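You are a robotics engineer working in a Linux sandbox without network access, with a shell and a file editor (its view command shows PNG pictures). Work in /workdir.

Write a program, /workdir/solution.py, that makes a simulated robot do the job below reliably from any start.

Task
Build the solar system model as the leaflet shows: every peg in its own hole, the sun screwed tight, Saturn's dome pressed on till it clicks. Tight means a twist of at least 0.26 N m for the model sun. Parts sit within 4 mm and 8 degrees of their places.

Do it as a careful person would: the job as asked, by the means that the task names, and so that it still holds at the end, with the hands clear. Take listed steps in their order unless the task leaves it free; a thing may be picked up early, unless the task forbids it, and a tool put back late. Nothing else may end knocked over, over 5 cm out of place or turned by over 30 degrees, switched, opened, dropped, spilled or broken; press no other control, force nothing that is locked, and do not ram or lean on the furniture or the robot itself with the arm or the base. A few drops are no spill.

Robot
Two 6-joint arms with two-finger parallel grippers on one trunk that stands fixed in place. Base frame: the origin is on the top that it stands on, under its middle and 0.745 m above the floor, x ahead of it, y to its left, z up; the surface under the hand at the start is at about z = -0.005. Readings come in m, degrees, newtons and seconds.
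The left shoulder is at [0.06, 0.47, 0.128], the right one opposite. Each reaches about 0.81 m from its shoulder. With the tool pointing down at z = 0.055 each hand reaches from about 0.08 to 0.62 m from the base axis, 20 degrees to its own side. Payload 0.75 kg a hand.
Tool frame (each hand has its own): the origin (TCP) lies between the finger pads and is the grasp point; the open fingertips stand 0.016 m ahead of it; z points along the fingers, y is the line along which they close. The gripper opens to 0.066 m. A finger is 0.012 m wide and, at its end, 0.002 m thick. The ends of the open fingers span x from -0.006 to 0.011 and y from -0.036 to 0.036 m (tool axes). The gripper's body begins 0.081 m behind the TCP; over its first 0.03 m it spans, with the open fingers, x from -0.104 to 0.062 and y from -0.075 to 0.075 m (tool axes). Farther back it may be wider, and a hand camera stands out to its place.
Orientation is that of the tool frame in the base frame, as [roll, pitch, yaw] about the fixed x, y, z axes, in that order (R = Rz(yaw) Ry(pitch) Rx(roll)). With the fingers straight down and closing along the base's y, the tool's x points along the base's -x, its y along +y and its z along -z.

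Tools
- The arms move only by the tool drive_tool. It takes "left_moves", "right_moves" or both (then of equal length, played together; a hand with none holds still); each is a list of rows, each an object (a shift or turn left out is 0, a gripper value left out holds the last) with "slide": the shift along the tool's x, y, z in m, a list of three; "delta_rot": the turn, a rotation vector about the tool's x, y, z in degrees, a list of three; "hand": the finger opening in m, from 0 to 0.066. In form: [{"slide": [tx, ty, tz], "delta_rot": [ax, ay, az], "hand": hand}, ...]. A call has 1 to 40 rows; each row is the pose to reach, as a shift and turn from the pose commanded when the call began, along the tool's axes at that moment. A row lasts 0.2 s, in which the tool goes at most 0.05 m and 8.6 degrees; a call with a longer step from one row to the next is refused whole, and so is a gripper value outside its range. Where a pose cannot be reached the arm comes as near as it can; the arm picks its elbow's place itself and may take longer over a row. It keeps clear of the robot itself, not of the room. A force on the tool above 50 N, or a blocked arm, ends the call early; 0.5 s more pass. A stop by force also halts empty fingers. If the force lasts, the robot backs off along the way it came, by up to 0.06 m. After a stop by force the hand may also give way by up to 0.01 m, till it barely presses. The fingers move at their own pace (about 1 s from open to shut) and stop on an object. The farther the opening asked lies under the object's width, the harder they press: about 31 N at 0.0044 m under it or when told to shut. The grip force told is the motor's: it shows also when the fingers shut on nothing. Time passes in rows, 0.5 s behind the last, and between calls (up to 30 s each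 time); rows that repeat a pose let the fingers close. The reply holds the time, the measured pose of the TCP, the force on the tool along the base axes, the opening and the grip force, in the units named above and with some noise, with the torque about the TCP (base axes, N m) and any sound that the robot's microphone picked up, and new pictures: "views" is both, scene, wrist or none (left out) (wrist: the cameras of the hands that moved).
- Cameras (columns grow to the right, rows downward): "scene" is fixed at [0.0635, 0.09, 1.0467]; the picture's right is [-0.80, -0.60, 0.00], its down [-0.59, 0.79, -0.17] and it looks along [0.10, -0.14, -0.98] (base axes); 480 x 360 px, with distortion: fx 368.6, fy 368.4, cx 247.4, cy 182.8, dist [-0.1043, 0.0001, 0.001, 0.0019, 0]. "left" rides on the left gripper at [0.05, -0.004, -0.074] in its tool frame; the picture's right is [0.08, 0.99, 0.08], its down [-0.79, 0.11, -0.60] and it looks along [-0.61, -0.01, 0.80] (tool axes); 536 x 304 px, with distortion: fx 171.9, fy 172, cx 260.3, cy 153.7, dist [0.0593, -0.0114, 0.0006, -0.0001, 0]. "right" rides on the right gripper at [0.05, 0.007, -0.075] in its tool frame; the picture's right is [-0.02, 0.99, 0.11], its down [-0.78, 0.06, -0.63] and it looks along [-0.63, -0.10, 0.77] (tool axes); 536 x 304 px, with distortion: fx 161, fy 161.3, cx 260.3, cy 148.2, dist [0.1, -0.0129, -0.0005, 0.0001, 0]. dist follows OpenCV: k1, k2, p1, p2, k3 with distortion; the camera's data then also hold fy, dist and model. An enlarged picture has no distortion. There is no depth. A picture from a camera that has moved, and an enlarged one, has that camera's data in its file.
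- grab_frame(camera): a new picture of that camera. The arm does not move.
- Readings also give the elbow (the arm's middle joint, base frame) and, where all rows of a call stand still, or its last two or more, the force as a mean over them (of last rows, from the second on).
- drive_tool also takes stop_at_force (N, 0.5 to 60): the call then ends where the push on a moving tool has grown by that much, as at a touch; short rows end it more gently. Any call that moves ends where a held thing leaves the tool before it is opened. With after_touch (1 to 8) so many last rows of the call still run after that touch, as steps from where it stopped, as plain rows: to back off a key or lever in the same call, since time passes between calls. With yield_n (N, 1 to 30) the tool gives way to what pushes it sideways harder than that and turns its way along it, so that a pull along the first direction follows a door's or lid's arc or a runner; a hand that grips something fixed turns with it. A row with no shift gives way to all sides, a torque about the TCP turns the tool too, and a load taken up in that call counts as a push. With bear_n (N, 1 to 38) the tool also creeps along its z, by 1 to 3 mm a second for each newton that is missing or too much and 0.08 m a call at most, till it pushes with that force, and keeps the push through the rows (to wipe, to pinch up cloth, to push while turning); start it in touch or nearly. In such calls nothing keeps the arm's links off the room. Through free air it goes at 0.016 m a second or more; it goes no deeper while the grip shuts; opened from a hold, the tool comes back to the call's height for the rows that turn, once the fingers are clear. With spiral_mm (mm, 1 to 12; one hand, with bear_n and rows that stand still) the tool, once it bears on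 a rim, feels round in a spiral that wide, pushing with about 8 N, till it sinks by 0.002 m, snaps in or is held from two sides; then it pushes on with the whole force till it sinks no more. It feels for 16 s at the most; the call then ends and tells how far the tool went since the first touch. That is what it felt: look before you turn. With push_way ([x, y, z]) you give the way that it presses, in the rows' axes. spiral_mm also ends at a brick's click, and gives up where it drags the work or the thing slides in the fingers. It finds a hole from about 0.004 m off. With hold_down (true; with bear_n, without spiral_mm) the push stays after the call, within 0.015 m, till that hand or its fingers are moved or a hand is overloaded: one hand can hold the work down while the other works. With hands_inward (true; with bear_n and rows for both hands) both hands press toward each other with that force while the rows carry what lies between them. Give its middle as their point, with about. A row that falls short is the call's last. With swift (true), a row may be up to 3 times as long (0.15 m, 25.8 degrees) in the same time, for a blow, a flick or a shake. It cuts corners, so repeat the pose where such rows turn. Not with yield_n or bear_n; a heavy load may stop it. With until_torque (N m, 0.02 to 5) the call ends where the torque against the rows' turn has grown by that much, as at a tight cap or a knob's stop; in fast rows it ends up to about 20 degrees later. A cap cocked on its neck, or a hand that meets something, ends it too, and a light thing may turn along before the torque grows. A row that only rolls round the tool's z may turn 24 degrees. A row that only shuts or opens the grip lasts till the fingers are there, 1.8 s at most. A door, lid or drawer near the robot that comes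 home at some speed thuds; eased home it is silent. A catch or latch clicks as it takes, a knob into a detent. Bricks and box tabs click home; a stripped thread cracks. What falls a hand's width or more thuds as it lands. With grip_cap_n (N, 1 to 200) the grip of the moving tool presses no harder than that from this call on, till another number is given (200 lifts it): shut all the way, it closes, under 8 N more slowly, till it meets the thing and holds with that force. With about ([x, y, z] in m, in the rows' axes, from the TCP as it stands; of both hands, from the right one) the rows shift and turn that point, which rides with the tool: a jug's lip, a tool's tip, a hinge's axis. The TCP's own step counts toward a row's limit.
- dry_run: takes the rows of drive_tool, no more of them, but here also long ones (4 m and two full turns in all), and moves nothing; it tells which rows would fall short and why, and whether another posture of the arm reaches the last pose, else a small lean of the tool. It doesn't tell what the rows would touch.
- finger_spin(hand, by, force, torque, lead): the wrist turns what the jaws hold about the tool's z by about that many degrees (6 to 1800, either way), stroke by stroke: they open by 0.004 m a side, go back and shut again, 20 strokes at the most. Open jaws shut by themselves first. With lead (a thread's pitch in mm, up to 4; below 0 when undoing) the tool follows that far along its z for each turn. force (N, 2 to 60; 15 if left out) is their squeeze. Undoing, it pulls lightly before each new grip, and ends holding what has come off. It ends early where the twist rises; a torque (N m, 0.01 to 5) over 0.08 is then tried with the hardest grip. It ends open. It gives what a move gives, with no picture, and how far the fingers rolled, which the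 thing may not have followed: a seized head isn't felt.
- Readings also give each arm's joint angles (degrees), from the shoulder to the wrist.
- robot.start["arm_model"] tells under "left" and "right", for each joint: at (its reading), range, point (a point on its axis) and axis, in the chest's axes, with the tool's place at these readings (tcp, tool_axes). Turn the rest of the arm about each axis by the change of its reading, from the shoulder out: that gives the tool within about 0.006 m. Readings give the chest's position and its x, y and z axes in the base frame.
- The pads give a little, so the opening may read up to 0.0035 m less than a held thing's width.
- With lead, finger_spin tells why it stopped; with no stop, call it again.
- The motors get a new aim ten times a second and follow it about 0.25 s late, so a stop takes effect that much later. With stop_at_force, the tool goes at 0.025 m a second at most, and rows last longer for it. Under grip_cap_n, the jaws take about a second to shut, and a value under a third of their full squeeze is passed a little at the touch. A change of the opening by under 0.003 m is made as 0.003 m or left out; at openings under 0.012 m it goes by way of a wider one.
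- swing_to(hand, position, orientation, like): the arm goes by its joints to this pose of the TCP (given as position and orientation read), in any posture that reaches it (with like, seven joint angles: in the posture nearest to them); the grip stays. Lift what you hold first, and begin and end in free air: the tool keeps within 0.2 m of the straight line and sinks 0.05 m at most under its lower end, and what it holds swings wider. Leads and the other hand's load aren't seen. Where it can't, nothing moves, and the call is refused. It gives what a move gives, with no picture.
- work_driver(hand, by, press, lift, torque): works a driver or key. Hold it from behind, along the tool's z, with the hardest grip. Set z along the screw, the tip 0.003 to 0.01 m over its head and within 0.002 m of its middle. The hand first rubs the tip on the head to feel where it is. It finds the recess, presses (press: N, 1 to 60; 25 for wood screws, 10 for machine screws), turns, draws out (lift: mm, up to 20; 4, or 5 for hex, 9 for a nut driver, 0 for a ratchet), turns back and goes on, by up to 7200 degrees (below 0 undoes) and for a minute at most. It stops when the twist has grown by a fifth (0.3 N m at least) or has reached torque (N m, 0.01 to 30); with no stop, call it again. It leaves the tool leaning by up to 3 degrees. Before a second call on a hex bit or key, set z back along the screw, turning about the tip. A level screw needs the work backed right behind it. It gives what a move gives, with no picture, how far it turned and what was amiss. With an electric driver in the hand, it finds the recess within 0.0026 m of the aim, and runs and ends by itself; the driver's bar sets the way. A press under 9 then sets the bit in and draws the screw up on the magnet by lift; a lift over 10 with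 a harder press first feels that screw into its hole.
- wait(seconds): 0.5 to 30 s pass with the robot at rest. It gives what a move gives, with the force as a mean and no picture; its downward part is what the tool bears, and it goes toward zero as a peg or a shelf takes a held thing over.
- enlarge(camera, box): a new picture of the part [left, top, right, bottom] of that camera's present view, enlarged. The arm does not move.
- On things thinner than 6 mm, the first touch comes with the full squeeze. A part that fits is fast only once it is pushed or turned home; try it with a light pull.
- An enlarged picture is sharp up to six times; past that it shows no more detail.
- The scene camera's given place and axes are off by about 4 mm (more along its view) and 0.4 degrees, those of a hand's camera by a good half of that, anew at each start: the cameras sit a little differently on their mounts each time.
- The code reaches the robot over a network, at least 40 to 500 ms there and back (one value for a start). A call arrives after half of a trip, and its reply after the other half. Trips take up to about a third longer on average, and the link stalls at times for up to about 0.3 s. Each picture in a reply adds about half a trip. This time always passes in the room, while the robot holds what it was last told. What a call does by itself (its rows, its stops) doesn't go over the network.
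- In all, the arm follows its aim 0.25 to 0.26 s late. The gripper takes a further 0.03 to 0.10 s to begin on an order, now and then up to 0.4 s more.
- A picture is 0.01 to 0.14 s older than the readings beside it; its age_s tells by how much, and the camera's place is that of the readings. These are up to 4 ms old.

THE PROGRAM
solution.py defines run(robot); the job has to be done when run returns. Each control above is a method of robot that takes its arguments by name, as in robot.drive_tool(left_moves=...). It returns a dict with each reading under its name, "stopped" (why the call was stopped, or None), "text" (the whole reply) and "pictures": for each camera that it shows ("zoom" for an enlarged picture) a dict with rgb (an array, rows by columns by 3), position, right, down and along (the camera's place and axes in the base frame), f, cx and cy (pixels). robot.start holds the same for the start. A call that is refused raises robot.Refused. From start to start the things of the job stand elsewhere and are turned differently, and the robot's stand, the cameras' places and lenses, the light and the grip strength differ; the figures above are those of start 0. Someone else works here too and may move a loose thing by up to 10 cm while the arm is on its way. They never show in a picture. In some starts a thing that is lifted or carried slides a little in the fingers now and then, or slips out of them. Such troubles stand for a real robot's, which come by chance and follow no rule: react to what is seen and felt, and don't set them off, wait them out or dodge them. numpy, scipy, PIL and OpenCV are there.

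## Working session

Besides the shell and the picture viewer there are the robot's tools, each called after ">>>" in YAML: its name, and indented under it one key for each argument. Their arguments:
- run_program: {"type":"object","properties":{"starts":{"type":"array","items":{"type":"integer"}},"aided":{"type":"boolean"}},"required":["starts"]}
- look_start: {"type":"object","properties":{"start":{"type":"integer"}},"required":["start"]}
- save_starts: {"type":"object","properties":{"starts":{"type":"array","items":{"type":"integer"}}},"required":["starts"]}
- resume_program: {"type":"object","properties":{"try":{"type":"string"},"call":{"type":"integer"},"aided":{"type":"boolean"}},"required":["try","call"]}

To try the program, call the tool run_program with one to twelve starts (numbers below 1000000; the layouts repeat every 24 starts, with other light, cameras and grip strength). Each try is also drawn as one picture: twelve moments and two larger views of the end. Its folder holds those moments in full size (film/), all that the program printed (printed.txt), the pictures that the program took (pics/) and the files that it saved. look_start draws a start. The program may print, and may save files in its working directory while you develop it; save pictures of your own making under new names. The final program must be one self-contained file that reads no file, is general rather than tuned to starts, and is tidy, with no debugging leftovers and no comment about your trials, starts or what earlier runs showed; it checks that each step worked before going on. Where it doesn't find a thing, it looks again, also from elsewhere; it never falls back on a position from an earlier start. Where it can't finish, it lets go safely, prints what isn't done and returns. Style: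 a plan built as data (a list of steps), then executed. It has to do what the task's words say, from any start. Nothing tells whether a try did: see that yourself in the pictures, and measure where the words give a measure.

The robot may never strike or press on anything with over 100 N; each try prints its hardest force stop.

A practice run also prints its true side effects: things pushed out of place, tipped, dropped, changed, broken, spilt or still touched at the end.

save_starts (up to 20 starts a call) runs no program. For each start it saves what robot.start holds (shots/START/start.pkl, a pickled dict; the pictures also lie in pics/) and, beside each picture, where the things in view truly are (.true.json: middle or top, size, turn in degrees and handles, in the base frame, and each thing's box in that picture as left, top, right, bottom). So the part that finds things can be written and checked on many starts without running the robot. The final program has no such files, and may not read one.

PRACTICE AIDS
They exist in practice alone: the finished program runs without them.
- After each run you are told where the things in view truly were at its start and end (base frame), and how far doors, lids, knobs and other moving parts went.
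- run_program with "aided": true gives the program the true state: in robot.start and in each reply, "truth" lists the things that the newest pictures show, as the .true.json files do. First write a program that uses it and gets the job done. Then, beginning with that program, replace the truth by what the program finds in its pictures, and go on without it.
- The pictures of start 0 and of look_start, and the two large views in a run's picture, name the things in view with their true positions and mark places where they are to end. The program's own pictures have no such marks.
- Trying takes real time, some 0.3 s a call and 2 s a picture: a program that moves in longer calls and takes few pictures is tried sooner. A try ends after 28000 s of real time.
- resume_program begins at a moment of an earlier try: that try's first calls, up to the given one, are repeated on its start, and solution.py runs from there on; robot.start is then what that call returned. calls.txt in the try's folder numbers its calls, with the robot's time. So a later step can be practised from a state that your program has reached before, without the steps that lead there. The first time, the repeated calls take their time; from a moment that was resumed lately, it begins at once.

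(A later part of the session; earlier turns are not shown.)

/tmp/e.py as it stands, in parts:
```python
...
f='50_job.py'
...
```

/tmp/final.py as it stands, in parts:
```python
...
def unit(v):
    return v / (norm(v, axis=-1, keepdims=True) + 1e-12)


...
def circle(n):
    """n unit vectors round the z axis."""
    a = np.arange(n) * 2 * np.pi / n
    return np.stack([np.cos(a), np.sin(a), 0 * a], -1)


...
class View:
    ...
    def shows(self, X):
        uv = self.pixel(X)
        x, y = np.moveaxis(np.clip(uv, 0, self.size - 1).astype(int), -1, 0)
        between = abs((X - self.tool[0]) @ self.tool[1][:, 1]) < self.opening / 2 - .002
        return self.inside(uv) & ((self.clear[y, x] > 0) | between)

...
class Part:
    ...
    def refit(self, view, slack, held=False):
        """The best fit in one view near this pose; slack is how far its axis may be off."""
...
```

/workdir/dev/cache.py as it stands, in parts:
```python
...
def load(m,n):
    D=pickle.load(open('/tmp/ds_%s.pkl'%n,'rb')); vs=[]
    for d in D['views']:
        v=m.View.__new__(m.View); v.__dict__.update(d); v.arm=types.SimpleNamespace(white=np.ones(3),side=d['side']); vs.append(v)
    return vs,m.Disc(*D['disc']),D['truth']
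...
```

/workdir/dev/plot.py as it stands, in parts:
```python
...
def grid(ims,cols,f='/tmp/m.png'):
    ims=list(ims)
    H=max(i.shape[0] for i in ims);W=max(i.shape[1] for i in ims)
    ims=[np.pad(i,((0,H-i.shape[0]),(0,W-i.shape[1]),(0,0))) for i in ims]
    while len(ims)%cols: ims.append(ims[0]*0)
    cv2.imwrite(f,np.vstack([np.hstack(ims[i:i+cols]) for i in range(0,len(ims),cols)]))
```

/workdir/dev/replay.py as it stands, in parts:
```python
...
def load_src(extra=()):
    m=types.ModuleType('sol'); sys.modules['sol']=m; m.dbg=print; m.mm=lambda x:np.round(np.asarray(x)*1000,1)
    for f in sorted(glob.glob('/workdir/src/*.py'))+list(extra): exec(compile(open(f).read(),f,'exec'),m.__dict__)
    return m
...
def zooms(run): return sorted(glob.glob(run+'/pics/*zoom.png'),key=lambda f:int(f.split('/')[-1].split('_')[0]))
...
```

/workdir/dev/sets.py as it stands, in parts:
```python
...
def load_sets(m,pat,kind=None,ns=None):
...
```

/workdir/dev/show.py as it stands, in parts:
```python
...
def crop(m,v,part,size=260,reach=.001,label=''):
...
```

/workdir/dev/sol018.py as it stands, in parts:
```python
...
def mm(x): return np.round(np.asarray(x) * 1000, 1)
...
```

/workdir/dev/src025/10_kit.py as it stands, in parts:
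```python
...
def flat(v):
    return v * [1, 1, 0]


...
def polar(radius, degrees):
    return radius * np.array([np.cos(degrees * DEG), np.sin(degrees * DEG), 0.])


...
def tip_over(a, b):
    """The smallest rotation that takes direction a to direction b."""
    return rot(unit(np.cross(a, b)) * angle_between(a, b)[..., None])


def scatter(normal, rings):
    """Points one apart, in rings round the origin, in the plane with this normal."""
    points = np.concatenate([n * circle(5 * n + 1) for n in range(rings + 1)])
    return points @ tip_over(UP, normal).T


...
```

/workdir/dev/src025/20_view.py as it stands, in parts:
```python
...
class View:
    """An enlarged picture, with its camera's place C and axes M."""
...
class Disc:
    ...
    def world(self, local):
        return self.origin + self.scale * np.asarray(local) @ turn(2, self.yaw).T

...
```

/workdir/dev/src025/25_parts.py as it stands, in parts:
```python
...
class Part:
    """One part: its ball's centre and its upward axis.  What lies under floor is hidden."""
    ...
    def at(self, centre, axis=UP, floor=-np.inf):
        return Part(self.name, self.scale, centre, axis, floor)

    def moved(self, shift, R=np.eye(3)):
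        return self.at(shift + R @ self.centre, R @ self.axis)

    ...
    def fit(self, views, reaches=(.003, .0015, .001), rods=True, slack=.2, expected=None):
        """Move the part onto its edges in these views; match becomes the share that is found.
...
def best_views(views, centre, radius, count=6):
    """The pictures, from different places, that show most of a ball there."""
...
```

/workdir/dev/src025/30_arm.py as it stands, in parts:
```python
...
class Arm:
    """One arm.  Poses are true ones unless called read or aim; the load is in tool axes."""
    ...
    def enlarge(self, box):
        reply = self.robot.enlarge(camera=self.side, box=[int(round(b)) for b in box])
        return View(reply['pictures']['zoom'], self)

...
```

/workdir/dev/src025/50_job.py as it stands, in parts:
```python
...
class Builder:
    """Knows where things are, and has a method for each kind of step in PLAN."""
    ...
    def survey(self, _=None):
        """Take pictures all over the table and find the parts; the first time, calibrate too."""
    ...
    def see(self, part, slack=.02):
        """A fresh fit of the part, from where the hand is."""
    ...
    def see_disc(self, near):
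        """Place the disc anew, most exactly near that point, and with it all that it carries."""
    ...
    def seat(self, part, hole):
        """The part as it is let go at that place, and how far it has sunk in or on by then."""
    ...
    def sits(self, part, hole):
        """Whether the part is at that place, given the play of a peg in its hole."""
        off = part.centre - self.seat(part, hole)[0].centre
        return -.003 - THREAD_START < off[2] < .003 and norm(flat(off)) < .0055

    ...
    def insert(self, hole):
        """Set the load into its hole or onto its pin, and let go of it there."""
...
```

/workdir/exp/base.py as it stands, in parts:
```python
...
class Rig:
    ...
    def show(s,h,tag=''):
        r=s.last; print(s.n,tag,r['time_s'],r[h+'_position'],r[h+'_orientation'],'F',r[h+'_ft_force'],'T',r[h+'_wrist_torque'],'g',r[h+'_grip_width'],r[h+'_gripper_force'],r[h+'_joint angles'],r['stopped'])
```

View /tmp/m.png

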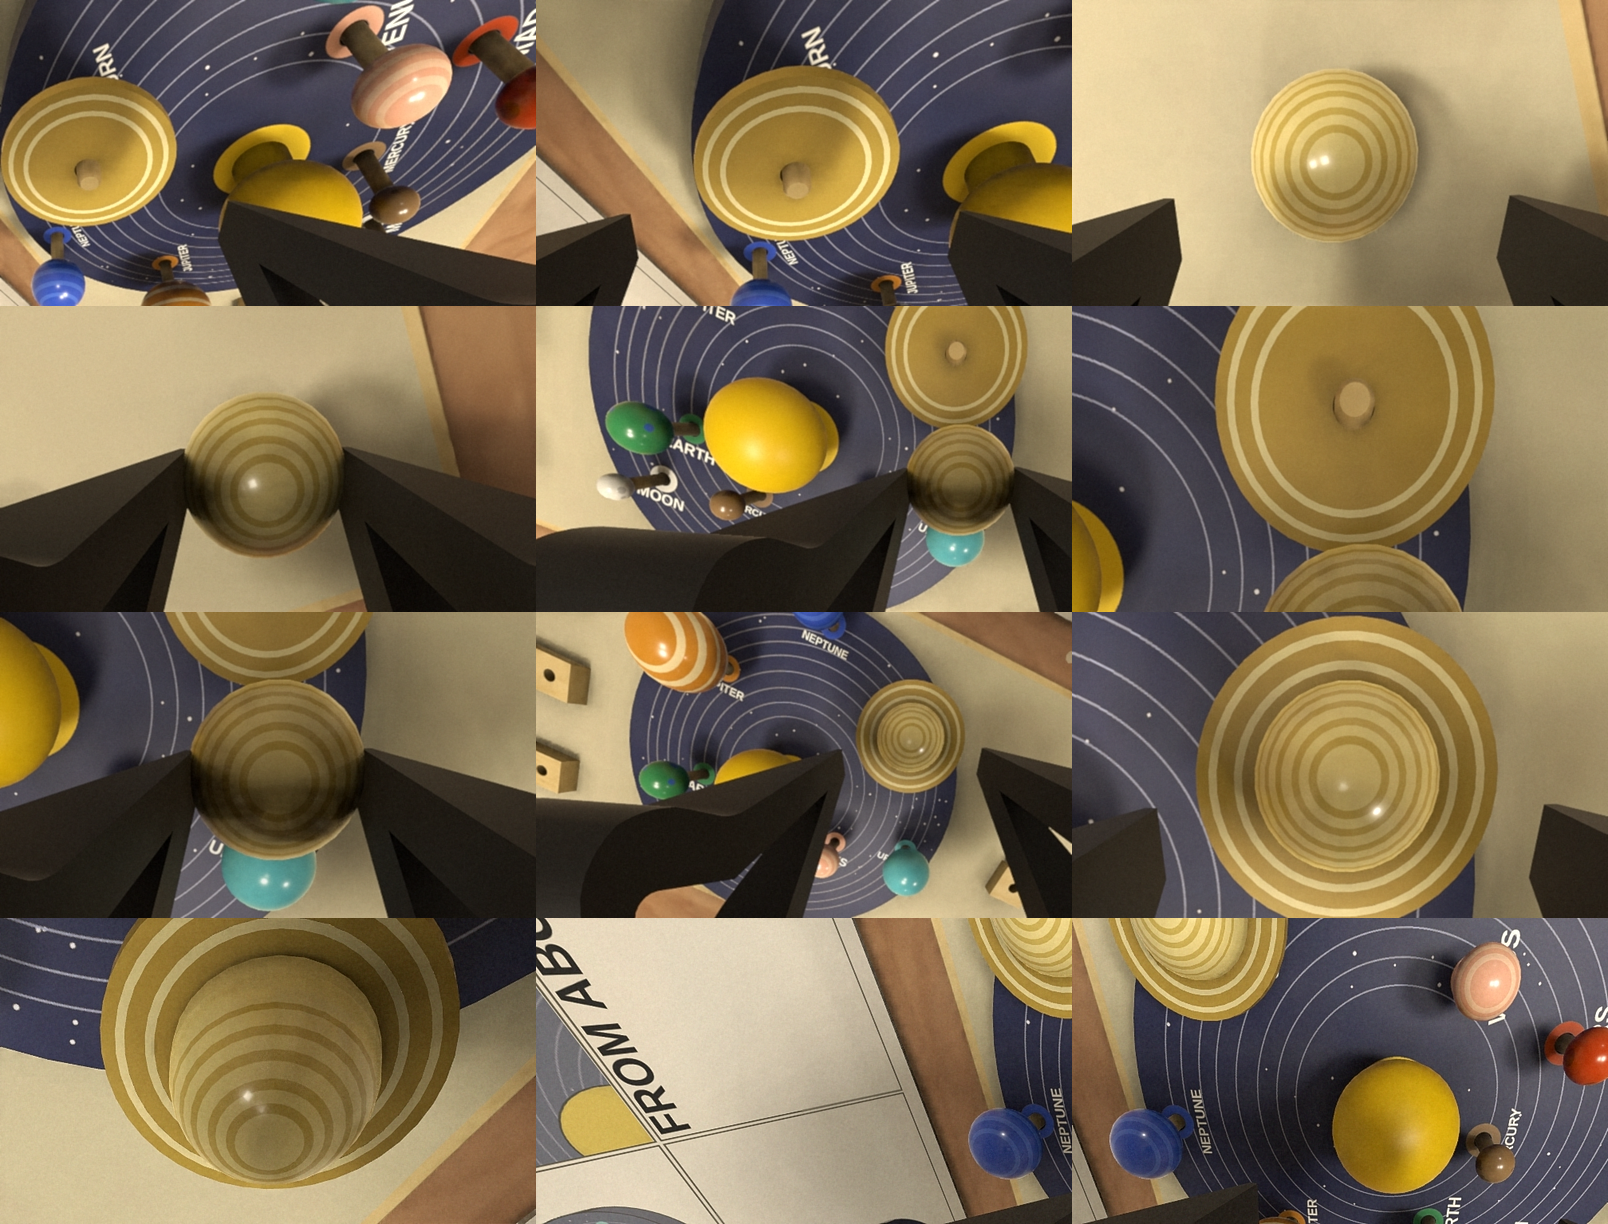

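```bash
cd /workdir && cat dev/harness.py dev/sets.py dev/show.py dev/resume.txt; cat runs/026_start137/pics/855_zoom.json
```

```text
# ---- development harness (not part of the final program)
import pickle as _pk, time as _time, traceback as _tb, os as _os, sys as _sys
np.set_printoptions(precision=4, suppress=True, linewidth=200)
class Rec:
    def __init__(s, robot):
        s.r = robot; s.start = robot.start; s.Refused = robot.Refused; s.truth = {}; s.n = 0; s.old = None; s.z = 0
        if robot.start.get('time_s', 1) > 0:
            _sys.path.insert(0, '/workdir/dev'); import replay
            run, n = open('/workdir/dev/resume.txt').read().split()
            s.old = replay.Replay('/workdir/runs/' + run); s.upto = int(n); s.start = s.old.start; s.old.Refused = s.Refused
        s.log = [('start', {}, s.strip(s.start))]; s.tr(s.start); s.t = 0; s.w0 = _time.time()
        s.out = open('dbg.txt', 'w')
    def tr(s, r):
        for t in r.get('truth') or []: s.truth[t['name'].split()[-1]] = t
    def strip(s, r):
        r = dict(r); r['pictures'] = {k: {a: b for a, b in v.items() if a != 'rgb'} for k, v in r.get('pictures', {}).items()}; return r
    def __getattr__(s, name):
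        if name.startswith('__'): raise AttributeError(name)
        def f(**kw):
            try: r = getattr(s.old if s.old and s.n < s.upto else s.r, name)(**kw)
            except s.Refused as e:
                s.n += 1; s.log.append((name, kw, {'refused': str(e)})); dbg('REFUSED', name, e); raise
            s.n += 1; s.z += name == 'enlarge'; s.log.append((name, kw, s.strip(r))); s.tr(r); s.t = r.get('time_s', s.t)
            if name != 'enlarge':
                x = [l for l in r['text'].split('\n') if l and not l.startswith(('time_s', 'left_', 'right_', 'chest', 'left joints allow', 'right joints allow'))]
                if x or r['stopped']: dbg('   >>', name, r['stopped'], '|', ' | '.join(x))
            return r
        return f
REC = None
def dbg(*a):
    if REC is None: return print(*a)
    print(f'[{REC.n} z{REC.z} {REC.t:.0f}s w{_time.time()-REC.w0:.0f}]', *a, file=REC.out, flush=True)
def mm(x): return np.round(np.asarray(x) * 1000, 1)
CASES = []
_refit = Part.refit
def _rf(part, v, slack, **k):
    CASES.append(dict(n=REC.n, who=_sys._getframe(1).f_code.co_name, name=part.name, scale=part.scale, centre=part.centre, axis=part.axis, floor=part.floor, slack=slack,
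      views=[dict(n=REC.n, f=v.f, middle=v.middle, size=v.size, C=v.C, M=v.M, opening=v.opening, tool=v.tool)]))
    return _refit(part, v, slack, **k)
Part.refit = _rf
SETS = []
_vi = View.__init__
def _init(s, pic, arm): _vi(s, pic, arm); s.n = REC.n if REC else 0
View.__init__ = _init
def _state(b, kind, views, **k):
    d = lambda x: (x.origin, x.yaw, x.scale)
    pp = lambda p: dict(name=p.name, scale=p.scale, centre=p.centre, axis=p.axis, floor=p.floor)
    pv = lambda v: dict(n=v.n, f=v.f, middle=v.middle, size=v.size, C=v.C, M=v.M, opening=v.opening, tool=v.tool)
    SETS.append(dict(kind=kind, n=REC.n if REC else 0, views=[pv(v) for v in views], disc=d(b.disc), board=d(b.board), parts=[pp(p) for p in b.parts.values()],
                     done=list(b.done), leaflet=tuple(b.leaflet), errors=[a.error for a in b.arms], **k))
_note, _recognise, _see_disc, _choose = Builder.note_parts, Part.recognise, Builder.see_disc, Builder.choose_move
def _n(b, names, views, *a, **k): _state(b, 'note', views, names=names); return _note(b, names, views, *a, **k)
def _r(p, views, *a, **k):
    f = _sys._getframe(1)
    if f.f_code.co_name in ('locate', 'inspect'): _state(f.f_locals['self'], 'inspect', views, names=[p.name])
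    return _recognise(p, views, *a, **k)
def _s(b, near):
    x = _see_disc(b, near); f = _sys._getframe(1)
    if f.f_code.co_name == 'review': _state(b, 'review', f.f_locals['views'])
    return x
def _c(b, part): _state(b, 'move', [], names=[part.name]); return _choose(b, part)
Builder.note_parts, Part.recognise, Builder.see_disc, Builder.choose_move = _n, _r, _s, _c
_main = run
def run(robot):
    global REC
    REC = Rec(robot)
    try: _main(REC)
    except BaseException:
        dbg(_tb.format_exc()); print('CRASH', _tb.format_exc()[-400:])
    finally:
        dbg('end'); _pk.dump(REC.log, open('log.pkl', 'wb')); _pk.dump(CASES, open('cases.pkl', 'wb')); _pk.dump(SETS, open('sets.pkl', 'wb'))
# replays a run with its own program and stores every multi-view set (note_parts, review)
import sys,os; sys.path.insert(0,'/workdir/dev')
from replay import *
def pv(v): return dict(file=v.file,f=v.f,middle=v.middle,size=v.size,C=v.C,M=v.M,opening=v.opening,tool=v.tool)
def pp(p): return dict(name=p.name,scale=p.scale,centre=p.centre,axis=p.axis,floor=p.floor)
def build(run):
    m=types.ModuleType('old'); exec(open(run+'/solution.py').read(),m.__dict__); m.dbg=lambda *a:None; r=Replay(run); out=[]; m.Part.refit=m._refit
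    vi=m.View.__init__
    def init(s,pic,arm): vi(s,pic,arm); s.file=pic['file']
    m.View.__init__=init
    def state(b,kind,views,**k):
        d=lambda x:(x.origin,x.yaw,x.scale)
        out.append(dict(kind=kind,n=r.i,views=[pv(v) for v in views],disc=d(b.disc),board=d(b.board),parts=[pp(p) for p in b.parts.values()],done=list(b.done),**k))
    no=m.Builder.note_parts
    def note(b,names,views,*a,**k): state(b,'note',views,names=names); return no(b,names,views,*a,**k)
    m.Builder.note_parts=note
    sd=m.Builder.see_disc
    def see_disc(b,near):
        x=sd(b,near); f=sys._getframe(1)
        if f.f_code.co_name=='review': state(b,'review',f.f_locals['views'])
        return x
    m.Builder.see_disc=see_disc
    try: m._main(r)
    except BaseException as e: print(repr(e)[:80])
    pickle.dump(out,open(run+'/sets.pkl','wb')); print(run,[(o['kind'],o['n']) for o in out],r.i,len(r.log))
def load_sets(m,pat,kind=None,ns=None):
    for run in sorted(glob.glob('/workdir/runs/'+pat+'*')):
        if not os.path.exists(run+'/sets.pkl'): continue
        log=load_log(run)
        for i,s in enumerate(pickle.load(open(run+'/sets.pkl','rb'))):
            if kind and s['kind']!=kind or ns and i not in ns and s['n'] not in ns: continue
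            vs=[]
            for d in s['views']:
                v=m.View.__new__(m.View); v.__dict__.update(d); v.rgb=rgb(d if 'file' in d else log[d['n']][2]['pictures']['zoom']); vs.append(v)
            b=m.Builder(Replay(run)); b.disc,b.board,b.done=m.Disc(*s['disc']),m.Disc(*s['board']),s['done']
            b.parts={p['name']:m.Part(**p) for p in s['parts']}; s['id']=run.split('/')[-1].replace('_start','s')+':%d'%s['n']
            if 'leaflet' in s:
                b.leaflet=m.Leaflet(*s['leaflet'])
                for a,e in zip(b.arms,s['errors']): a.error=e
            yield s,b,vs
if __name__=='__main__':
    for a in sys.argv[1:]: build('/workdir/runs/'+a)
import numpy as np,cv2
def crop(m,v,part,size=260,reach=.001,label=''):
    c=(part.centre*2+part.foot)/3; h=max(part.radius*1.35,part.length*.75)
    z=m.unit(c-v.C); x=m.unit(np.cross(z,m.UP+1e-3)); y=np.cross(z,x); g=np.linspace(-h,h,size)
    im=m.sample(v.rgb,v.pixel(c+g[None,:,None]*x+g[:,None,None]*y))[:,:,::-1].copy()
    def px(X):
        d=X-v.C; d=d/(d@z)[:,None]*np.linalg.norm(c-v.C); return np.round((np.c_[d@x,d@y]/h+1)/2*(size-1)).astype(int)
    X,N,zoom,e=part.edge_offsets(v,reach)
    for p,q,k in zip(px(X),px(X+N*(np.nan_to_num(e)/zoom)[:,None]),e):
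        cv2.circle(im,tuple(map(int,p)),0,(255,255,255) if np.isfinite(k) else (255,0,0),-1)
        if np.isfinite(k): cv2.circle(im,tuple(map(int,q)),1,(0,255,0) if abs(k)<.6 else (0,0,255),-1)
    cv2.putText(im,f'{part.name} {part.match:.2f} {label}',(2,12),0,.42,(255,255,255)); return im
009_start59 186
{"position": [0.3448, 0.0873, 0.1722], "right": [0.8765, 0.4815, 0.0078], "down": [0.2584, -0.4838, 0.8362], "along": [0.4064, -0.7309, -0.5484], "f": 800.3, "cx": 163.6, "cy": 509.0, "age_s": 0.085}
```

>>> save_starts:
  starts: [137]

```text
shots/137: start.pkl, pics/000_scene.true.json, pics/000_right.true.json, pics/000_left.true.json
```

```bash
cd /workdir && export OMP_NUM_THREADS=1 && cat > exp/r137.py <<'E'
import sys,json; sys.path.insert(0,'/workdir/dev')
from replay import *; import plot,show
m=load_src()
class R: start=pickle.load(open('/workdir/shots/137/start.pkl','rb'))
b=m.Builder(R); z=zooms('/workdir/runs/026_start137')
def pic(i):
    p=json.load(open(z[i].replace('.png','.json'))); p['rgb']=cv2.imread(z[i])[:,:,::-1].copy(); return p
k=[0]
def enl(s,box):
    k[0]+=1; return m.View(pic(k[0]-1),s)
m.Arm.enlarge=enl; m.Arm.swing=lambda *a:None; m.Arm.reset_aim=lambda s:None; m.Arm.grip=lambda *a:None
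m.Builder.note_parts=lambda *a,**k:None
b.survey(); print(k)
L,Rr=b.arms
def seq(arm,i,op): k[0]=i; b.arm=arm; arm.opening=op
P=lambda n:m.Part(n,b.disc.scale,None)
b.parts['bowl']=b.seat(P('bowl'),'bowl')[0]; b.done=[('fit','bowl')]
seq(Rr,272,.066); b.see_disc(b.parts['bowl'].centre); b.see(b.seat(P('ring'),'ring')[0]); b.done.append(('fit','ring'))
seq(Rr,276,.032); b.see_disc(b.parts['bowl'].centre); b.see(b.parts['ring'])
print('ring off hole',m.mm(b.parts['ring'].centre-b.parts['bowl'].centre), b.parts['ring'].axis)
seq(Rr,279,.048); b.see_disc(b.parts['bowl'].centre); b.see(b.seat(P('dome'),'dome')[0]); b.done.append(('fit','dome'))
print('dome off hole',m.mm(b.parts['dome'].centre-b.parts['bowl'].centre))
seq(L,281,.04); b.see(b.parts['dome'])
print('dome off hole',m.mm(b.parts['dome'].centre-b.parts['bowl'].centre))
L.heard='snap'
seq(L,282,.066); views=[L.enlarge(0) for _ in range(28)]; b.see_disc(b.disc.origin)
ims=[]
for name in ('ring','dome'):
    part,reaches=b.parts[name],(.003,.0015,.001)
    if name=='dome': part,reaches=b.seat(part,name)[0],(.001,.001)
    near=m.best_views(views,part.centre,part.radius)
    seen=part.at(part.centre,part.axis).fit(near,reaches,rods=True)
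    print(name,len(near),m.mm(seen.centre-part.centre),m.mm(seen.centre-b.parts['bowl'].centre),seen.axis,seen.match)
    b.parts[name]=seen; ims+=[show.crop(m,v,seen,380) for v in near[:4]]
plot.grid(ims,4)
E
python3 exp/r137.py
```

```text
disc [0.3276 0.0743 0.0194] -84.19111727740632 0.9605970758204221 [9, 7]
leaflet 0.81 (array([497.7,  91.6,  -5.6]), 0)
[161]
  disc [-2.9  1.6  0.1] [-0.03 -0.02 -0.91]
  see ring [ 0.4  1.2 -1.8] foot [ 0.4  1.2 -1.8] tilt 0.1 match 0.96
  disc [ 0.9  0.7 -0.3] [0.08 0.14 0.1 ]
  see ring [ 0.1 -0.7 -0.2] foot [ 0.1 -0.7 -0.2] tilt 0.4 match 0.93
ring off hole [ 0.5  0.5 -0. ] [0.0067 0.0006 1.    ]
  disc [0.  0.2 0.6] [0.08 0.05 0.01]
  see dome [-0.3 -0.4  0.6] foot [-0.3 -0.4  0.6] tilt 0.1 match 0.97
dome off hole [0.2 0.1 8.4]
  see dome [-0.2 -0.1 -0.6] foot [-0.2 -0.1 -0.6] tilt 0.0 match 0.92
dome off hole [-0.  -0.   7.8]
  disc [-0.2 -0.8 -0.5] [ 0.04 -0.17 -0.12]
ring 4 [ 1.5 -2.3 -0.9] [ 2.  -1.8 -0.9] [-0.0574  0.0009  0.9983] 0.5012224938875306
dome 3 [0.3 0.2 0.9] [ 2.  -1.6  5.7] [-0.0823  0.0187  0.9964] 0.32595870206489674
```

View /tmp/m.png

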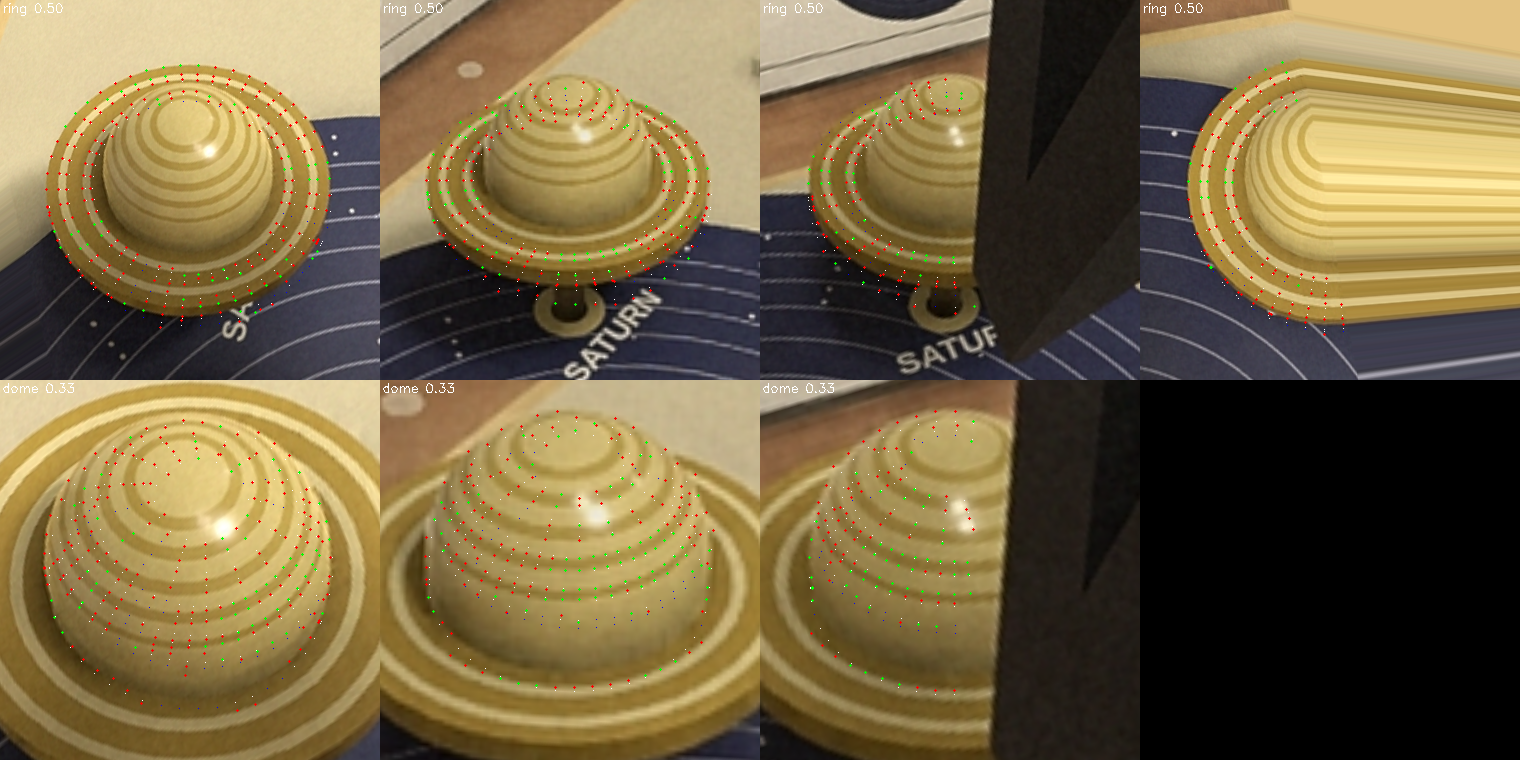

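```bash
cd /workdir && export OMP_NUM_THREADS=1 && cat >> exp/r137.py <<'E'
ims=[]
for name in ('ring','dome'):
    part=b.seat(b.parts[name],name)[0]; near=m.best_views(views,part.centre,part.radius)
    pivot=m.flat(part.centre)+(b.disc.origin[2]-m.HOLE_DEPTH/2)*m.UP
    tries=[part.moved(pivot-R@pivot,R).fit(near,(.002,.001,.001),rods=bool(part.prints)) for R in m.tip_over(m.UP,m.UP+.03*m.scatter(m.UP,2))]
    seen=max(tries,key=lambda p:p.match); print(np.round([t.match for t in tries],2))
    print(name,m.mm(seen.centre-b.parts['bowl'].centre),seen.axis,seen.tilt/m.DEG,seen.match); b.parts[name]=seen
E
python3 exp/r137.py | tail -4
cat > exp/rev2.py <<'E'
import sys; sys.path.insert(0,'/workdir/dev')
from sets import *; import time
m=load_src()
def best(b,part,vs):
    near=m.best_views(vs,part.centre,part.radius)
    pivot=m.flat(part.centre)+(b.disc.origin[2]-m.HOLE_DEPTH/2)*m.UP
    tries=[part.moved(pivot-R@pivot,R).fit(near,(.002,.001,.001),rods=bool(part.prints)) for R in m.tip_over(m.UP,m.UP+.03*m.scatter(m.UP,2))]
    return max(tries,key=lambda p:p.match)
for s,b,vs in load_sets(m,sys.argv[1],'review'):
    o=[];f=[];t=time.time()
    b.parts['bowl']=b.seat(b.parts['bowl'],'bowl')[0]
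    for name in m.SHAPES:
        if name=='bowl': continue
        p=b.seat(b.parts[name],name)[0] if name!='sun' else b.parts[name]
        q=best(b,p,vs); d=m.mm(q.centre-p.centre)
        o.append(f'{name[:3]} {q.match:.2f}/{np.hypot(*d[:2]):.1f}'+('' if b.sits(q,name) else '!!'))
        b.parts[name]=q
        e=b.disc.world(m.polar(.1,315)); f.append(best(b,p.at(np.r_[e[:2],p.centre[2]]),vs).match)
    print(s['id'],*o,'| empty max %.2f'%max(f),'%.0fs'%(time.time()-t),flush=True)
E
ls runs/*/sets.pkl | wc -l; (python3 exp/rev2.py 021 > /tmp/a1 & python3 exp/rev2.py 023 > /tmp/a2 & python3 exp/rev2.py 024 > /tmp/a3; wait); cat /tmp/a1 /tmp/a2 /tmp/a3
```

```text
[0.51 0.88 0.47 0.43 0.39 0.37 0.87 0.88 0.35 0.42 0.41 0.36 0.35 0.37 0.39 0.44 0.88 0.88]
ring [ 2.6 -2.   0.7] [ 0.0456 -0.0389  0.9982] 3.4353283990027546 0.8763906056860321
[0.92 0.56 0.92 0.92 0.92 0.92 0.28 0.28 0.21 0.27 0.26 0.31 0.26 0.36 0.23 0.31 0.34 0.3 ]
dome [ 2.6 -2.   6.8] [ 0.0452 -0.0376  0.9983] 3.372327667022211 0.9191290824261276
53
023s106:825 sun 0.95/0.1 mer 0.83/0.2 ven 0.86/0.3 ear 0.78/0.2 moo 0.64/0.1 mar 0.87/0.4 jup 0.84/0.1 ura 0.82/0.6 nep 0.71/0.8 rin 0.90/1.5 dom 0.90/0.3 | empty max 0.37 5s
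023s107:785 sun 0.87/0.1 mer 0.86/0.2 ven 0.83/0.2 ear 0.74/0.2 moo 0.66/0.4 mar 0.74/0.1 jup 0.84/0.3 ura 0.87/0.1 nep 0.78/0.4 rin 0.81/0.2 dom 0.88/0.1 | empty max 0.25 2s
023s108:752 sun 0.88/0.2 mer 0.75/0.2 ven 0.76/0.5 ear 0.76/0.2 moo 0.74/0.7 mar 0.66/0.5 jup 0.81/0.6 ura 0.80/0.6 nep 0.74/0.8 rin 0.81/0.6 dom 0.91/0.1 | empty max 0.29 3s
023s109:770 sun 0.94/0.1 mer 0.83/0.2 ven 0.87/0.4 ear 0.77/0.5 moo 0.72/0.1 mar 0.86/0.4 jup 0.82/0.5 ura 0.80/0.5 nep 0.72/0.9 rin 0.89/0.6 dom 0.89/0.1 | empty max 0.38 5s
023s110:885 sun 0.87/0.1 mer 0.74/0.0 ven 0.80/0.3 ear 0.66/0.1 moo 0.67/0.9 mar 0.79/0.2 jup 0.86/0.3 ura 0.82/0.1 nep 0.67/1.8 rin 0.83/0.6 dom 0.87/0.6 | empty max 0.42 4s
023s111:766 sun 0.87/0.2 mer 0.85/0.0 ven 0.74/0.1 ear 0.73/0.3 moo 0.72/0.1 mar 0.83/0.3 jup 0.83/0.4 ura 0.74/0.4 nep 0.83/0.4 rin 0.90/0.4 dom 0.90/0.3 | empty max 0.39 4s
023s112:918 sun 0.94/0.1 mer 0.81/0.3 ven 0.86/0.4 ear 0.82/0.1 moo 0.69/0.3 mar 0.83/0.3 jup 0.84/0.1 ura 0.84/0.2 nep 0.73/0.5 rin 0.92/0.3 dom 0.91/0.4 | empty max 0.35 5s
023s113:775 sun 0.94/0.4 mer 0.83/0.3 ven 0.75/0.3 ear 0.83/0.4 moo 0.68/1.0 mar 0.85/0.3 jup 0.82/0.8 ura 0.78/0.1 nep 0.74/0.9 rin 0.84/1.9 dom 0.90/0.4 | empty max 0.33 5s
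023s114:766 sun 0.84/0.2 mer 0.88/0.4 ven 0.79/0.5 ear 0.78/0.2 moo 0.76/0.3 mar 0.72/0.3 jup 0.82/0.6 ura 0.82/0.4 nep 0.79/1.1 rin 0.80/1.0 dom 0.88/0.8 | empty max 0.39 4s
023s116:730 sun 0.88/0.3 mer 0.80/0.1 ven 0.84/0.1 ear 0.71/0.4 moo 0.64/2.3 mar 0.85/0.2 jup 0.83/0.3 ura 0.82/0.1 nep 0.78/5.2 rin 0.82/0.4 dom 0.86/0.4 | empty max 0.33 4s
023s98:770 sun 0.88/0.3 mer 0.80/0.3 ven 0.79/0.1 ear 0.79/0.1 moo 0.78/0.8 mar 0.78/0.2 jup 0.83/0.4 ura 0.84/0.6 nep 0.80/0.1 rin 0.83/0.7 dom 0.85/0.5 | empty max 0.38 3s
024s1:1086 sun 0.91/0.2 mer 0.78/0.3 ven 0.76/0.4 ear 0.73/0.5 moo 0.77/0.6 mar 0.69/1.3 jup 0.83/0.7 ura 0.71/0.6 nep 0.71/0.2 rin 0.89/0.5 dom 0.92/0.3 | empty max 0.00 2s
024s14:991 sun 0.89/0.2 mer 0.78/0.2 ven 0.82/0.1 ear 0.70/0.1 moo 0.67/0.2 mar 0.87/0.2 jup 0.83/0.5 ura 0.85/0.1 nep 0.71/3.6 rin 0.81/3.2 dom 0.87/0.6 | empty max 0.43 3s
024s19:1075 sun 0.94/0.3 mer 0.84/0.2 ven 0.84/0.1 ear 0.79/0.5 moo 0.68/0.4 mar 0.84/0.2 jup 0.85/0.6 ura 0.82/0.8 nep 0.75/0.3 rin 0.91/0.7 dom 0.91/0.4 | empty max 0.40 4s
024s22:1098 sun 0.91/0.3 mer 0.80/0.2 ven 0.81/0.2 ear 0.74/0.6 moo 0.68/1.8 mar 0.74/0.8 jup 0.85/0.4 ura 0.70/0.2 nep 0.77/0.7 rin 0.90/1.5 dom 0.62/5.6!! | empty max 0.00 2s
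024s4:1050 sun 0.89/0.1 mer 0.77/0.2 ven 0.74/0.3 ear 0.74/0.1 moo 0.61/0.6 mar 0.86/0.2 jup 0.86/0.6 ura 0.67/0.4 nep 0.76/0.6 rin 0.93/0.8 dom 0.93/0.3 | empty max 0.37 3s
024s9:1043 sun 0.90/0.3 mer 0.77/0.5 ven 0.78/0.4 ear 0.78/0.7 moo 0.70/1.6 mar 0.79/0.5 jup 0.85/0.5 ura 0.78/0.4 nep 0.81/0.5 rin 0.93/0.8 dom 0.94/0.4 | empty max 0.00 2s
```

```bash
cd /workdir && for r in 025_start121 025_start122 026_start134 026_start135; do echo $r; cat runs/$r/printed.txt; python3 - $r <<'E'
import sys
L=[l.split() for l in open(f'/workdir/runs/{sys.argv[1]}/calls.txt')]
k=0;run=0;out=[]
for l in L:
    if l[3]=='enlarge': k+=1; run+=1
    else:
        if run>=7 and k>165: out.append((k-run,l[1]))
        run=0
print(out,k)
E
done; grep -h "TROUBLE" runs/02[0-3]*/dbg.txt | cut -d']' -f2 | sort | uniq -c
```

```text
025_start121
Trouble: the bowl is not where it was
The model is built.
[(245, '845.9'), (252, '851.1'), (259, '855.4'), (266, '869.6'), (280, '941.3'), (287, '945.4'), (294, '950.7'), (301, '964.0'), (333, '1157.5'), (340, '1162.5')] 348
025_start122
Trouble: the arm was stopped on its way
Trouble: the sun slipped out of the fingers
Trouble: the bowl is not where it was
The model is built.
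[(167, '221.1'), (174, '227.8'), (260, '890.6'), (267, '895.1'), (274, '901.0'), (281, '917.7'), (319, '1130.7'), (326, '1135.5')] 334
026_start134
Trouble: the arm was stopped on its way
Trouble: the sun slipped out of the fingers
Trouble: the bowl is not where it was
The model is built.
[(165, '305.4'), (172, '313.6'), (252, '1027.3'), (259, '1034.2'), (266, '1043.3'), (273, '1062.5'), (285, '1127.7'), (292, '1134.6'), (299, '1142.5'), (306, '1158.8'), (338, '1394.7'), (345, '1402.3')] 353
026_start135
Trouble: the bowl is not where it was
The model is built.
[(238, '816.9'), (245, '820.9'), (252, '826.2'), (259, '848.7'), (291, '1023.2'), (298, '1028.2')] 306
      4  TROUBLE the bowl is not where it was
      1  TROUBLE the earth did not show from nearby
      1  TROUBLE the jupiter is not where it was
      1  TROUBLE the mars is not where it was
      1  TROUBLE the sun does not go into its place
      4  TROUBLE the sun is nowhere to be seen
      1  TROUBLE the sun sits badly in the fingers
      1  TROUBLE the sun slipped out of the fingers
      5  TROUBLE there is no free way for the hand
```

```bash
cd /workdir && export OMP_NUM_THREADS=1 && python3 - <<'E'
import sys; sys.path.insert(0,'dev')
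from replay import *; import plot
ims=[]
for r,i in (('025_start121',245),('025_start122',260),('026_start134',252),('026_start135',238)):
    z=zooms('runs/'+r); ims+=[cv2.resize(cv2.imread(f'runs/{r}/pics/000_scene.png'),(408,306))]+[cv2.imread(z[j]) for j in (i-2,i-1)]
plot.grid(ims,3)
E
grep -B3 -h "TROUBLE the bowl is not" runs/02[0-3]*/dbg.txt | cut -c1-200
```

```text
[633 z239 811s w1265]   travel [280. 450. 220.] level [112.1 220. ] cost 0.112 leeway 31
[635 z239 818s w1271]   travel [ 314.8 -236.5   93.2] level [222.4  94.5] cost 0.094 leeway 30
[637 z240 824s w1276]   see bowl [ 1.  -2.8 -2.4] foot [-4.4  3.8 -1.7] tilt 9.9 match 0.17
[637 z240 824s w1276] TROUBLE the bowl is not where it was
--
[886 z426 1073s w1547]   travel [412.5  -1.  106.8] level [124.1 124.1] cost 0.124 leeway 29
[891 z427 1082s w1561]   disc [-0.2 -0.3  0.4] [-0.01 -0.02 -0.08]
[892 z428 1082s w1562]   see bowl [1.7 4.3 3.8] foot [-4.5  1.6  4.3] tilt 8.7 match 0.29
[892 z428 1082s w1562] TROUBLE the bowl is not where it was
--
[613 z233 778s w1335]   travel [ 357.8 -117.2   96.7] level [224.1 141. ] cost 0.141 leeway 30
[615 z233 784s w1339]    >> drive_tool None | heard: thud, thud
[616 z234 784s w1342]   see bowl [ 0.4  1.5 -4.5] foot [ 5.3  1.9 -4.2] tilt 5.9 match 0.34
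[616 z234 784s w1342] TROUBLE the bowl is not where it was
--
[628 z233 743s w1319]   travel [ 357.5 -116.9   96.2] (array([223.6, 140.4]), 40, 30) cost 0.14
[630 z233 748s w1326]    >> drive_tool None | heard: thud
[631 z234 748s w1329]   see bowl [-0.1  1.4 -3.4] foot [-1.9  5.9 -3.2] tilt 5.6 match 0.2
[631 z234 748s w1329] TROUBLE the bowl is not where it was
```

View /tmp/m.png

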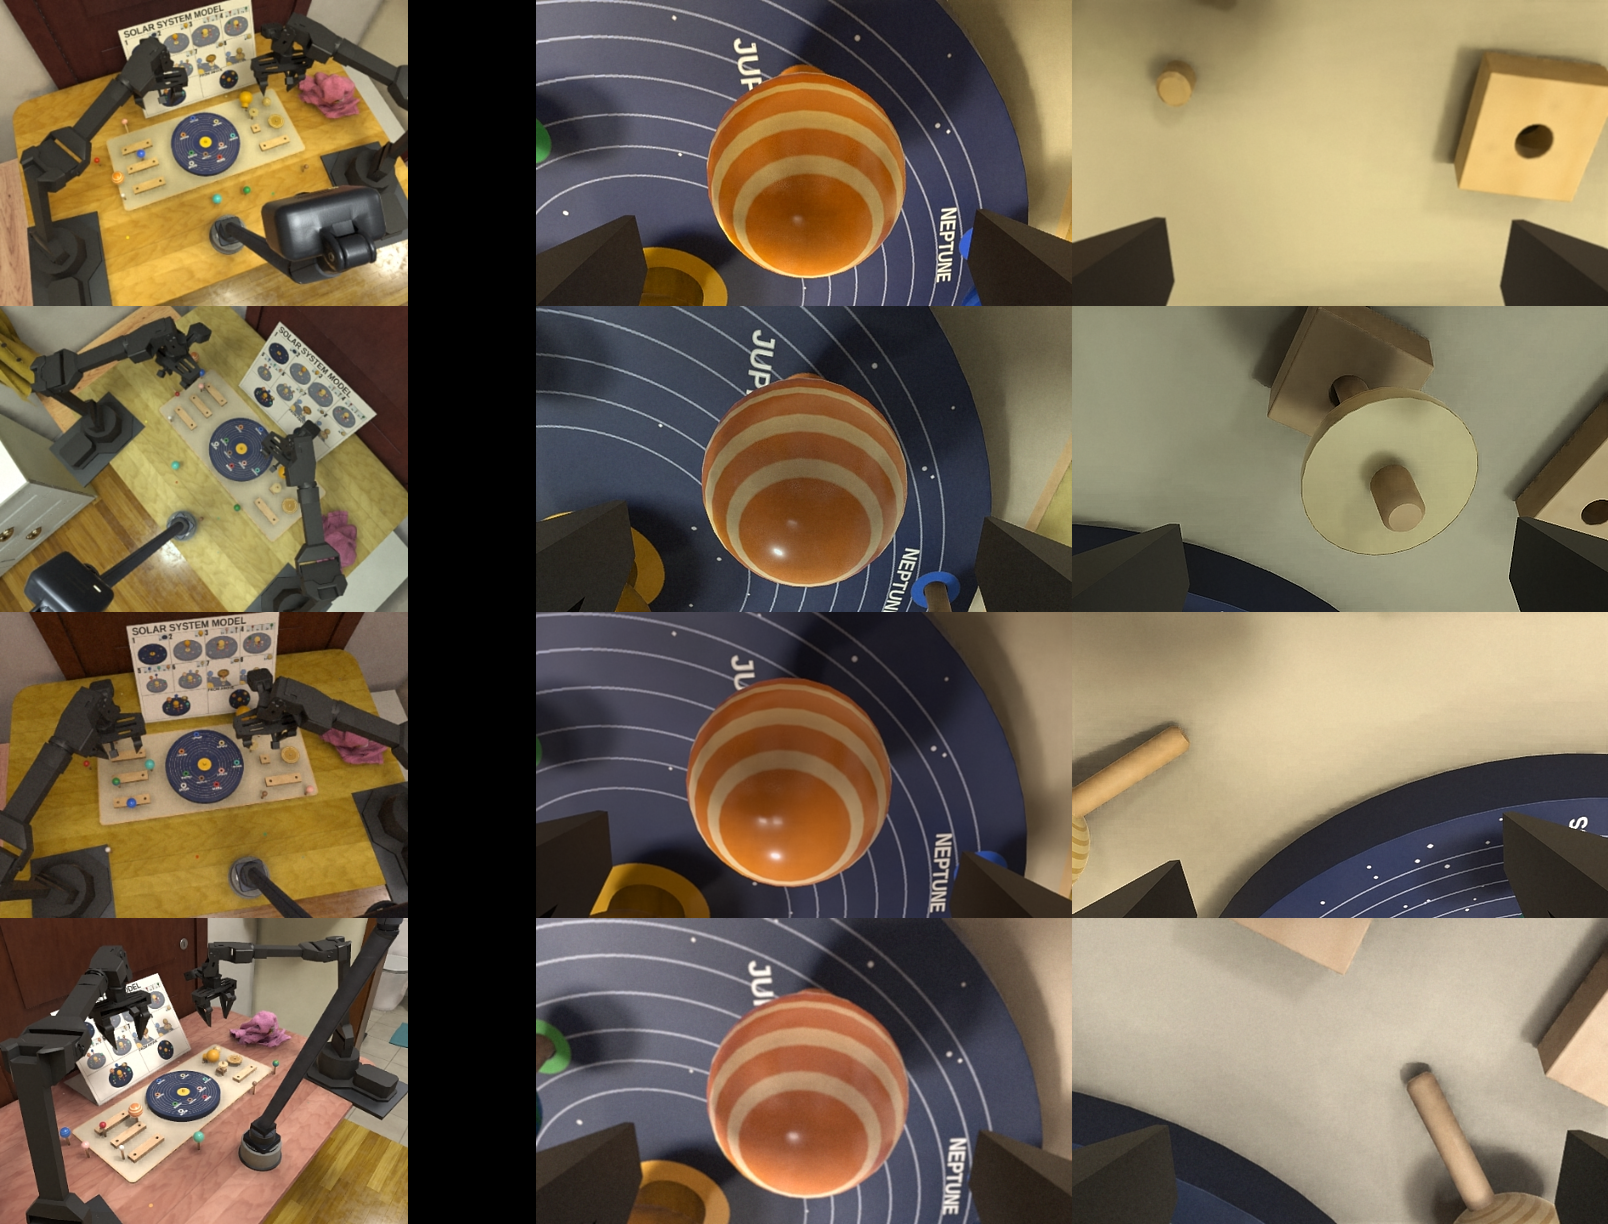

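```bash
cd /workdir && export OMP_NUM_THREADS=1 && cat >> exp/r137.py <<'E'
up=b.seat(b.parts['ring'],'ring')[0]; bowl=b.parts['bowl']
for arm in (L,Rr):
  seq(arm,311,.066); more=[arm.enlarge(0) for _ in range(14)]
  for v in (views if arm is L else [])+more:
    if v.shows(up.centre+up.radius*m.circle(12)).mean()>.6:
        a=up.refit(v,.05); 
        c=max((up.at(bowl.foot+bowl.length*ax,ax).fit([v],(.002,.001,.001)) for ax in m.unit(m.UP+.02*m.scatter(m.UP,3))),key=lambda p:p.match)
        print(arm.side,'refit',m.mm(a.centre-up.centre),a.axis,round(a.match,2),'| seeds',m.mm(c.centre-up.centre),c.axis,round(c.match,2))
seq(L,281,.04); v=L.enlarge(0); a=up.refit(v,.05); print('before',m.mm(a.centre-up.centre),a.axis,round(a.match,2))
E
python3 exp/r137.py | tail -14; cat dev/inject.py; cat dev/final.py
```

```text
dome 3 [0.3 0.2 0.9] [ 2.  -1.6  5.7] [-0.0823  0.0187  0.9964] 0.32595870206489674
[0.51 0.88 0.47 0.43 0.39 0.37 0.87 0.88 0.35 0.42 0.41 0.36 0.35 0.37 0.39 0.44 0.88 0.88]
ring [ 2.6 -2.   0.7] [ 0.0456 -0.0389  0.9982] 3.4353283990027546 0.8763906056860321
[0.92 0.56 0.92 0.92 0.92 0.92 0.28 0.28 0.21 0.27 0.26 0.31 0.26 0.36 0.23 0.31 0.34 0.3 ]
dome [ 2.6 -2.   6.8] [ 0.0452 -0.0376  0.9983] 3.372327667022211 0.9191290824261276
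left refit [ 3.6 -2.9 -2.4] [ 0.0469 -0.0408  0.9981] 0.82 | seeds [ 3.7 -2.9 -2.5] [ 0.0461 -0.0407  0.9981] 0.82
left refit [ 2.9 -2.9 -2.7] [ 0.0441 -0.039   0.9983] 0.91 | seeds [ 2.9 -2.9 -2.7] [ 0.0444 -0.0395  0.9982] 0.9
left refit [ 3.8 -1.9 -2.3] [ 0.0481 -0.0379  0.9981] 0.8 | seeds [ 3.7 -1.9 -2.2] [ 0.048  -0.0388  0.9981] 0.79
left refit [ 3.7 -1.9 -2.1] [ 0.0474 -0.0388  0.9981] 0.8 | seeds [ 3.7 -1.9 -2.1] [ 0.0472 -0.0388  0.9981] 0.8
left refit [ 3.2 -2.6 -2.2] [ 0.0487 -0.0415  0.998 ] 0.8 | seeds [ 3.2 -2.6 -2.2] [ 0.0489 -0.0413  0.998 ] 0.79
right refit [ 2.4  3.7 -4.2] [0.5006 0.1138 0.8582] 0.49 | seeds [ 1.8  2.2 -5.2] [-0.0621  0.0464  0.997 ] 0.45
right refit [5.2 1.3 4.1] [-0.2308  0.0935  0.9685] 0.52 | seeds [ 5.9 -2.7 -6.8] [ 0.0533 -0.0038  0.9986] 0.39
right refit [-1.6 -1.6 -3.6] [-0.051   0.1002  0.9937] 0.5 | seeds [-6.8 -0.6  2.6] [-0.0122 -0.0375  0.9992] 0.43
before [ 0.7  0.2 -2. ] [ 0.0028 -0.001   1.    ] 0.85

_ins, _hit = Builder.insert, set()
def _faulty(b, hole):
    n = b.arm.load.name
    pick = [('sun', 'mercury', 'earth', 'ring'), ('venus', 'moon', 'jupiter', 'dome'), ('sun', 'mars', 'neptune', 'bowl')][int(abs(b.board.origin[0]) * 1e5) % 3]
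    if n in pick and n not in _hit:
        _hit.add(n); b.carry(b.seat(b.arm.load, hole)[0], .045)
        raise Trouble('INJECTED ' + n)
    return _ins(b, hole)
Builder.insert = _faulty
import glob,re,ast,sys,builtins
text=''.join(open(f).read() for f in sorted(glob.glob('/workdir/src/*.py')))
text=''.join(l for l in text.splitlines(True) if not re.match(r'\s*dbg\(',l))
tree=ast.parse(text); out=sys.argv[1] if len(sys.argv)>1 else '/workdir/solution.py'
open(out,'w').write(text)
assert 'dbg' not in text
L=text.split('\n'); print(len(L),'lines;',sum(len(l)>100 for l in L),'over 100')
# unused names
loads={n.id for n in ast.walk(tree) if isinstance(n,ast.Name) and isinstance(n.ctx,ast.Load)}|{n.attr for n in ast.walk(tree) if isinstance(n,ast.Attribute) and isinstance(n.ctx,ast.Load)}
top=set()
for n in ast.walk(tree):
    if isinstance(n,(ast.FunctionDef,ast.ClassDef)) and n.name not in loads and f"'{n.name}'" not in text and not n.name.startswith('__'): print('unused def',n.name)
    if isinstance(n,ast.Attribute) and isinstance(n.ctx,ast.Store) and n.attr not in loads: print('unused attr',n.attr)
    if isinstance(n,ast.alias) and (n.asname or n.name) not in loads: print('unused import',n.name)
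for n in tree.body:
    if isinstance(n,(ast.FunctionDef,ast.ClassDef)): top.add(n.name)
    else:
        for x in ast.walk(n):
            if isinstance(x,ast.alias): top.add(x.asname or x.name)
            if isinstance(x,ast.Name) and isinstance(x.ctx,ast.Store):
                top.add(x.id)
                if x.id not in loads: print('unused global',x.id)
fs=[n for n in tree.body if isinstance(n,ast.FunctionDef)]+[f for c in tree.body if isinstance(c,ast.ClassDef) for f in c.body if isinstance(f,ast.FunctionDef)]
for f in fs:
    st={x.id for x in ast.walk(f) if isinstance(x,ast.Name) and isinstance(x.ctx,ast.Store)}|{x.arg for x in ast.walk(f) if isinstance(x,ast.arg)}|{x.name for x in ast.walk(f) if isinstance(x,ast.FunctionDef) and x is not f}
    ld={x.id for x in ast.walk(f) if isinstance(x,ast.Name) and isinstance(x.ctx,ast.Load)}
    if st-ld-{'_'}: print('unused local',f.name,st-ld-{'_'})
    if ld-st-top-set(dir(builtins)): print('UNDEFINED',f.name,ld-st-top-set(dir(builtins)))
```

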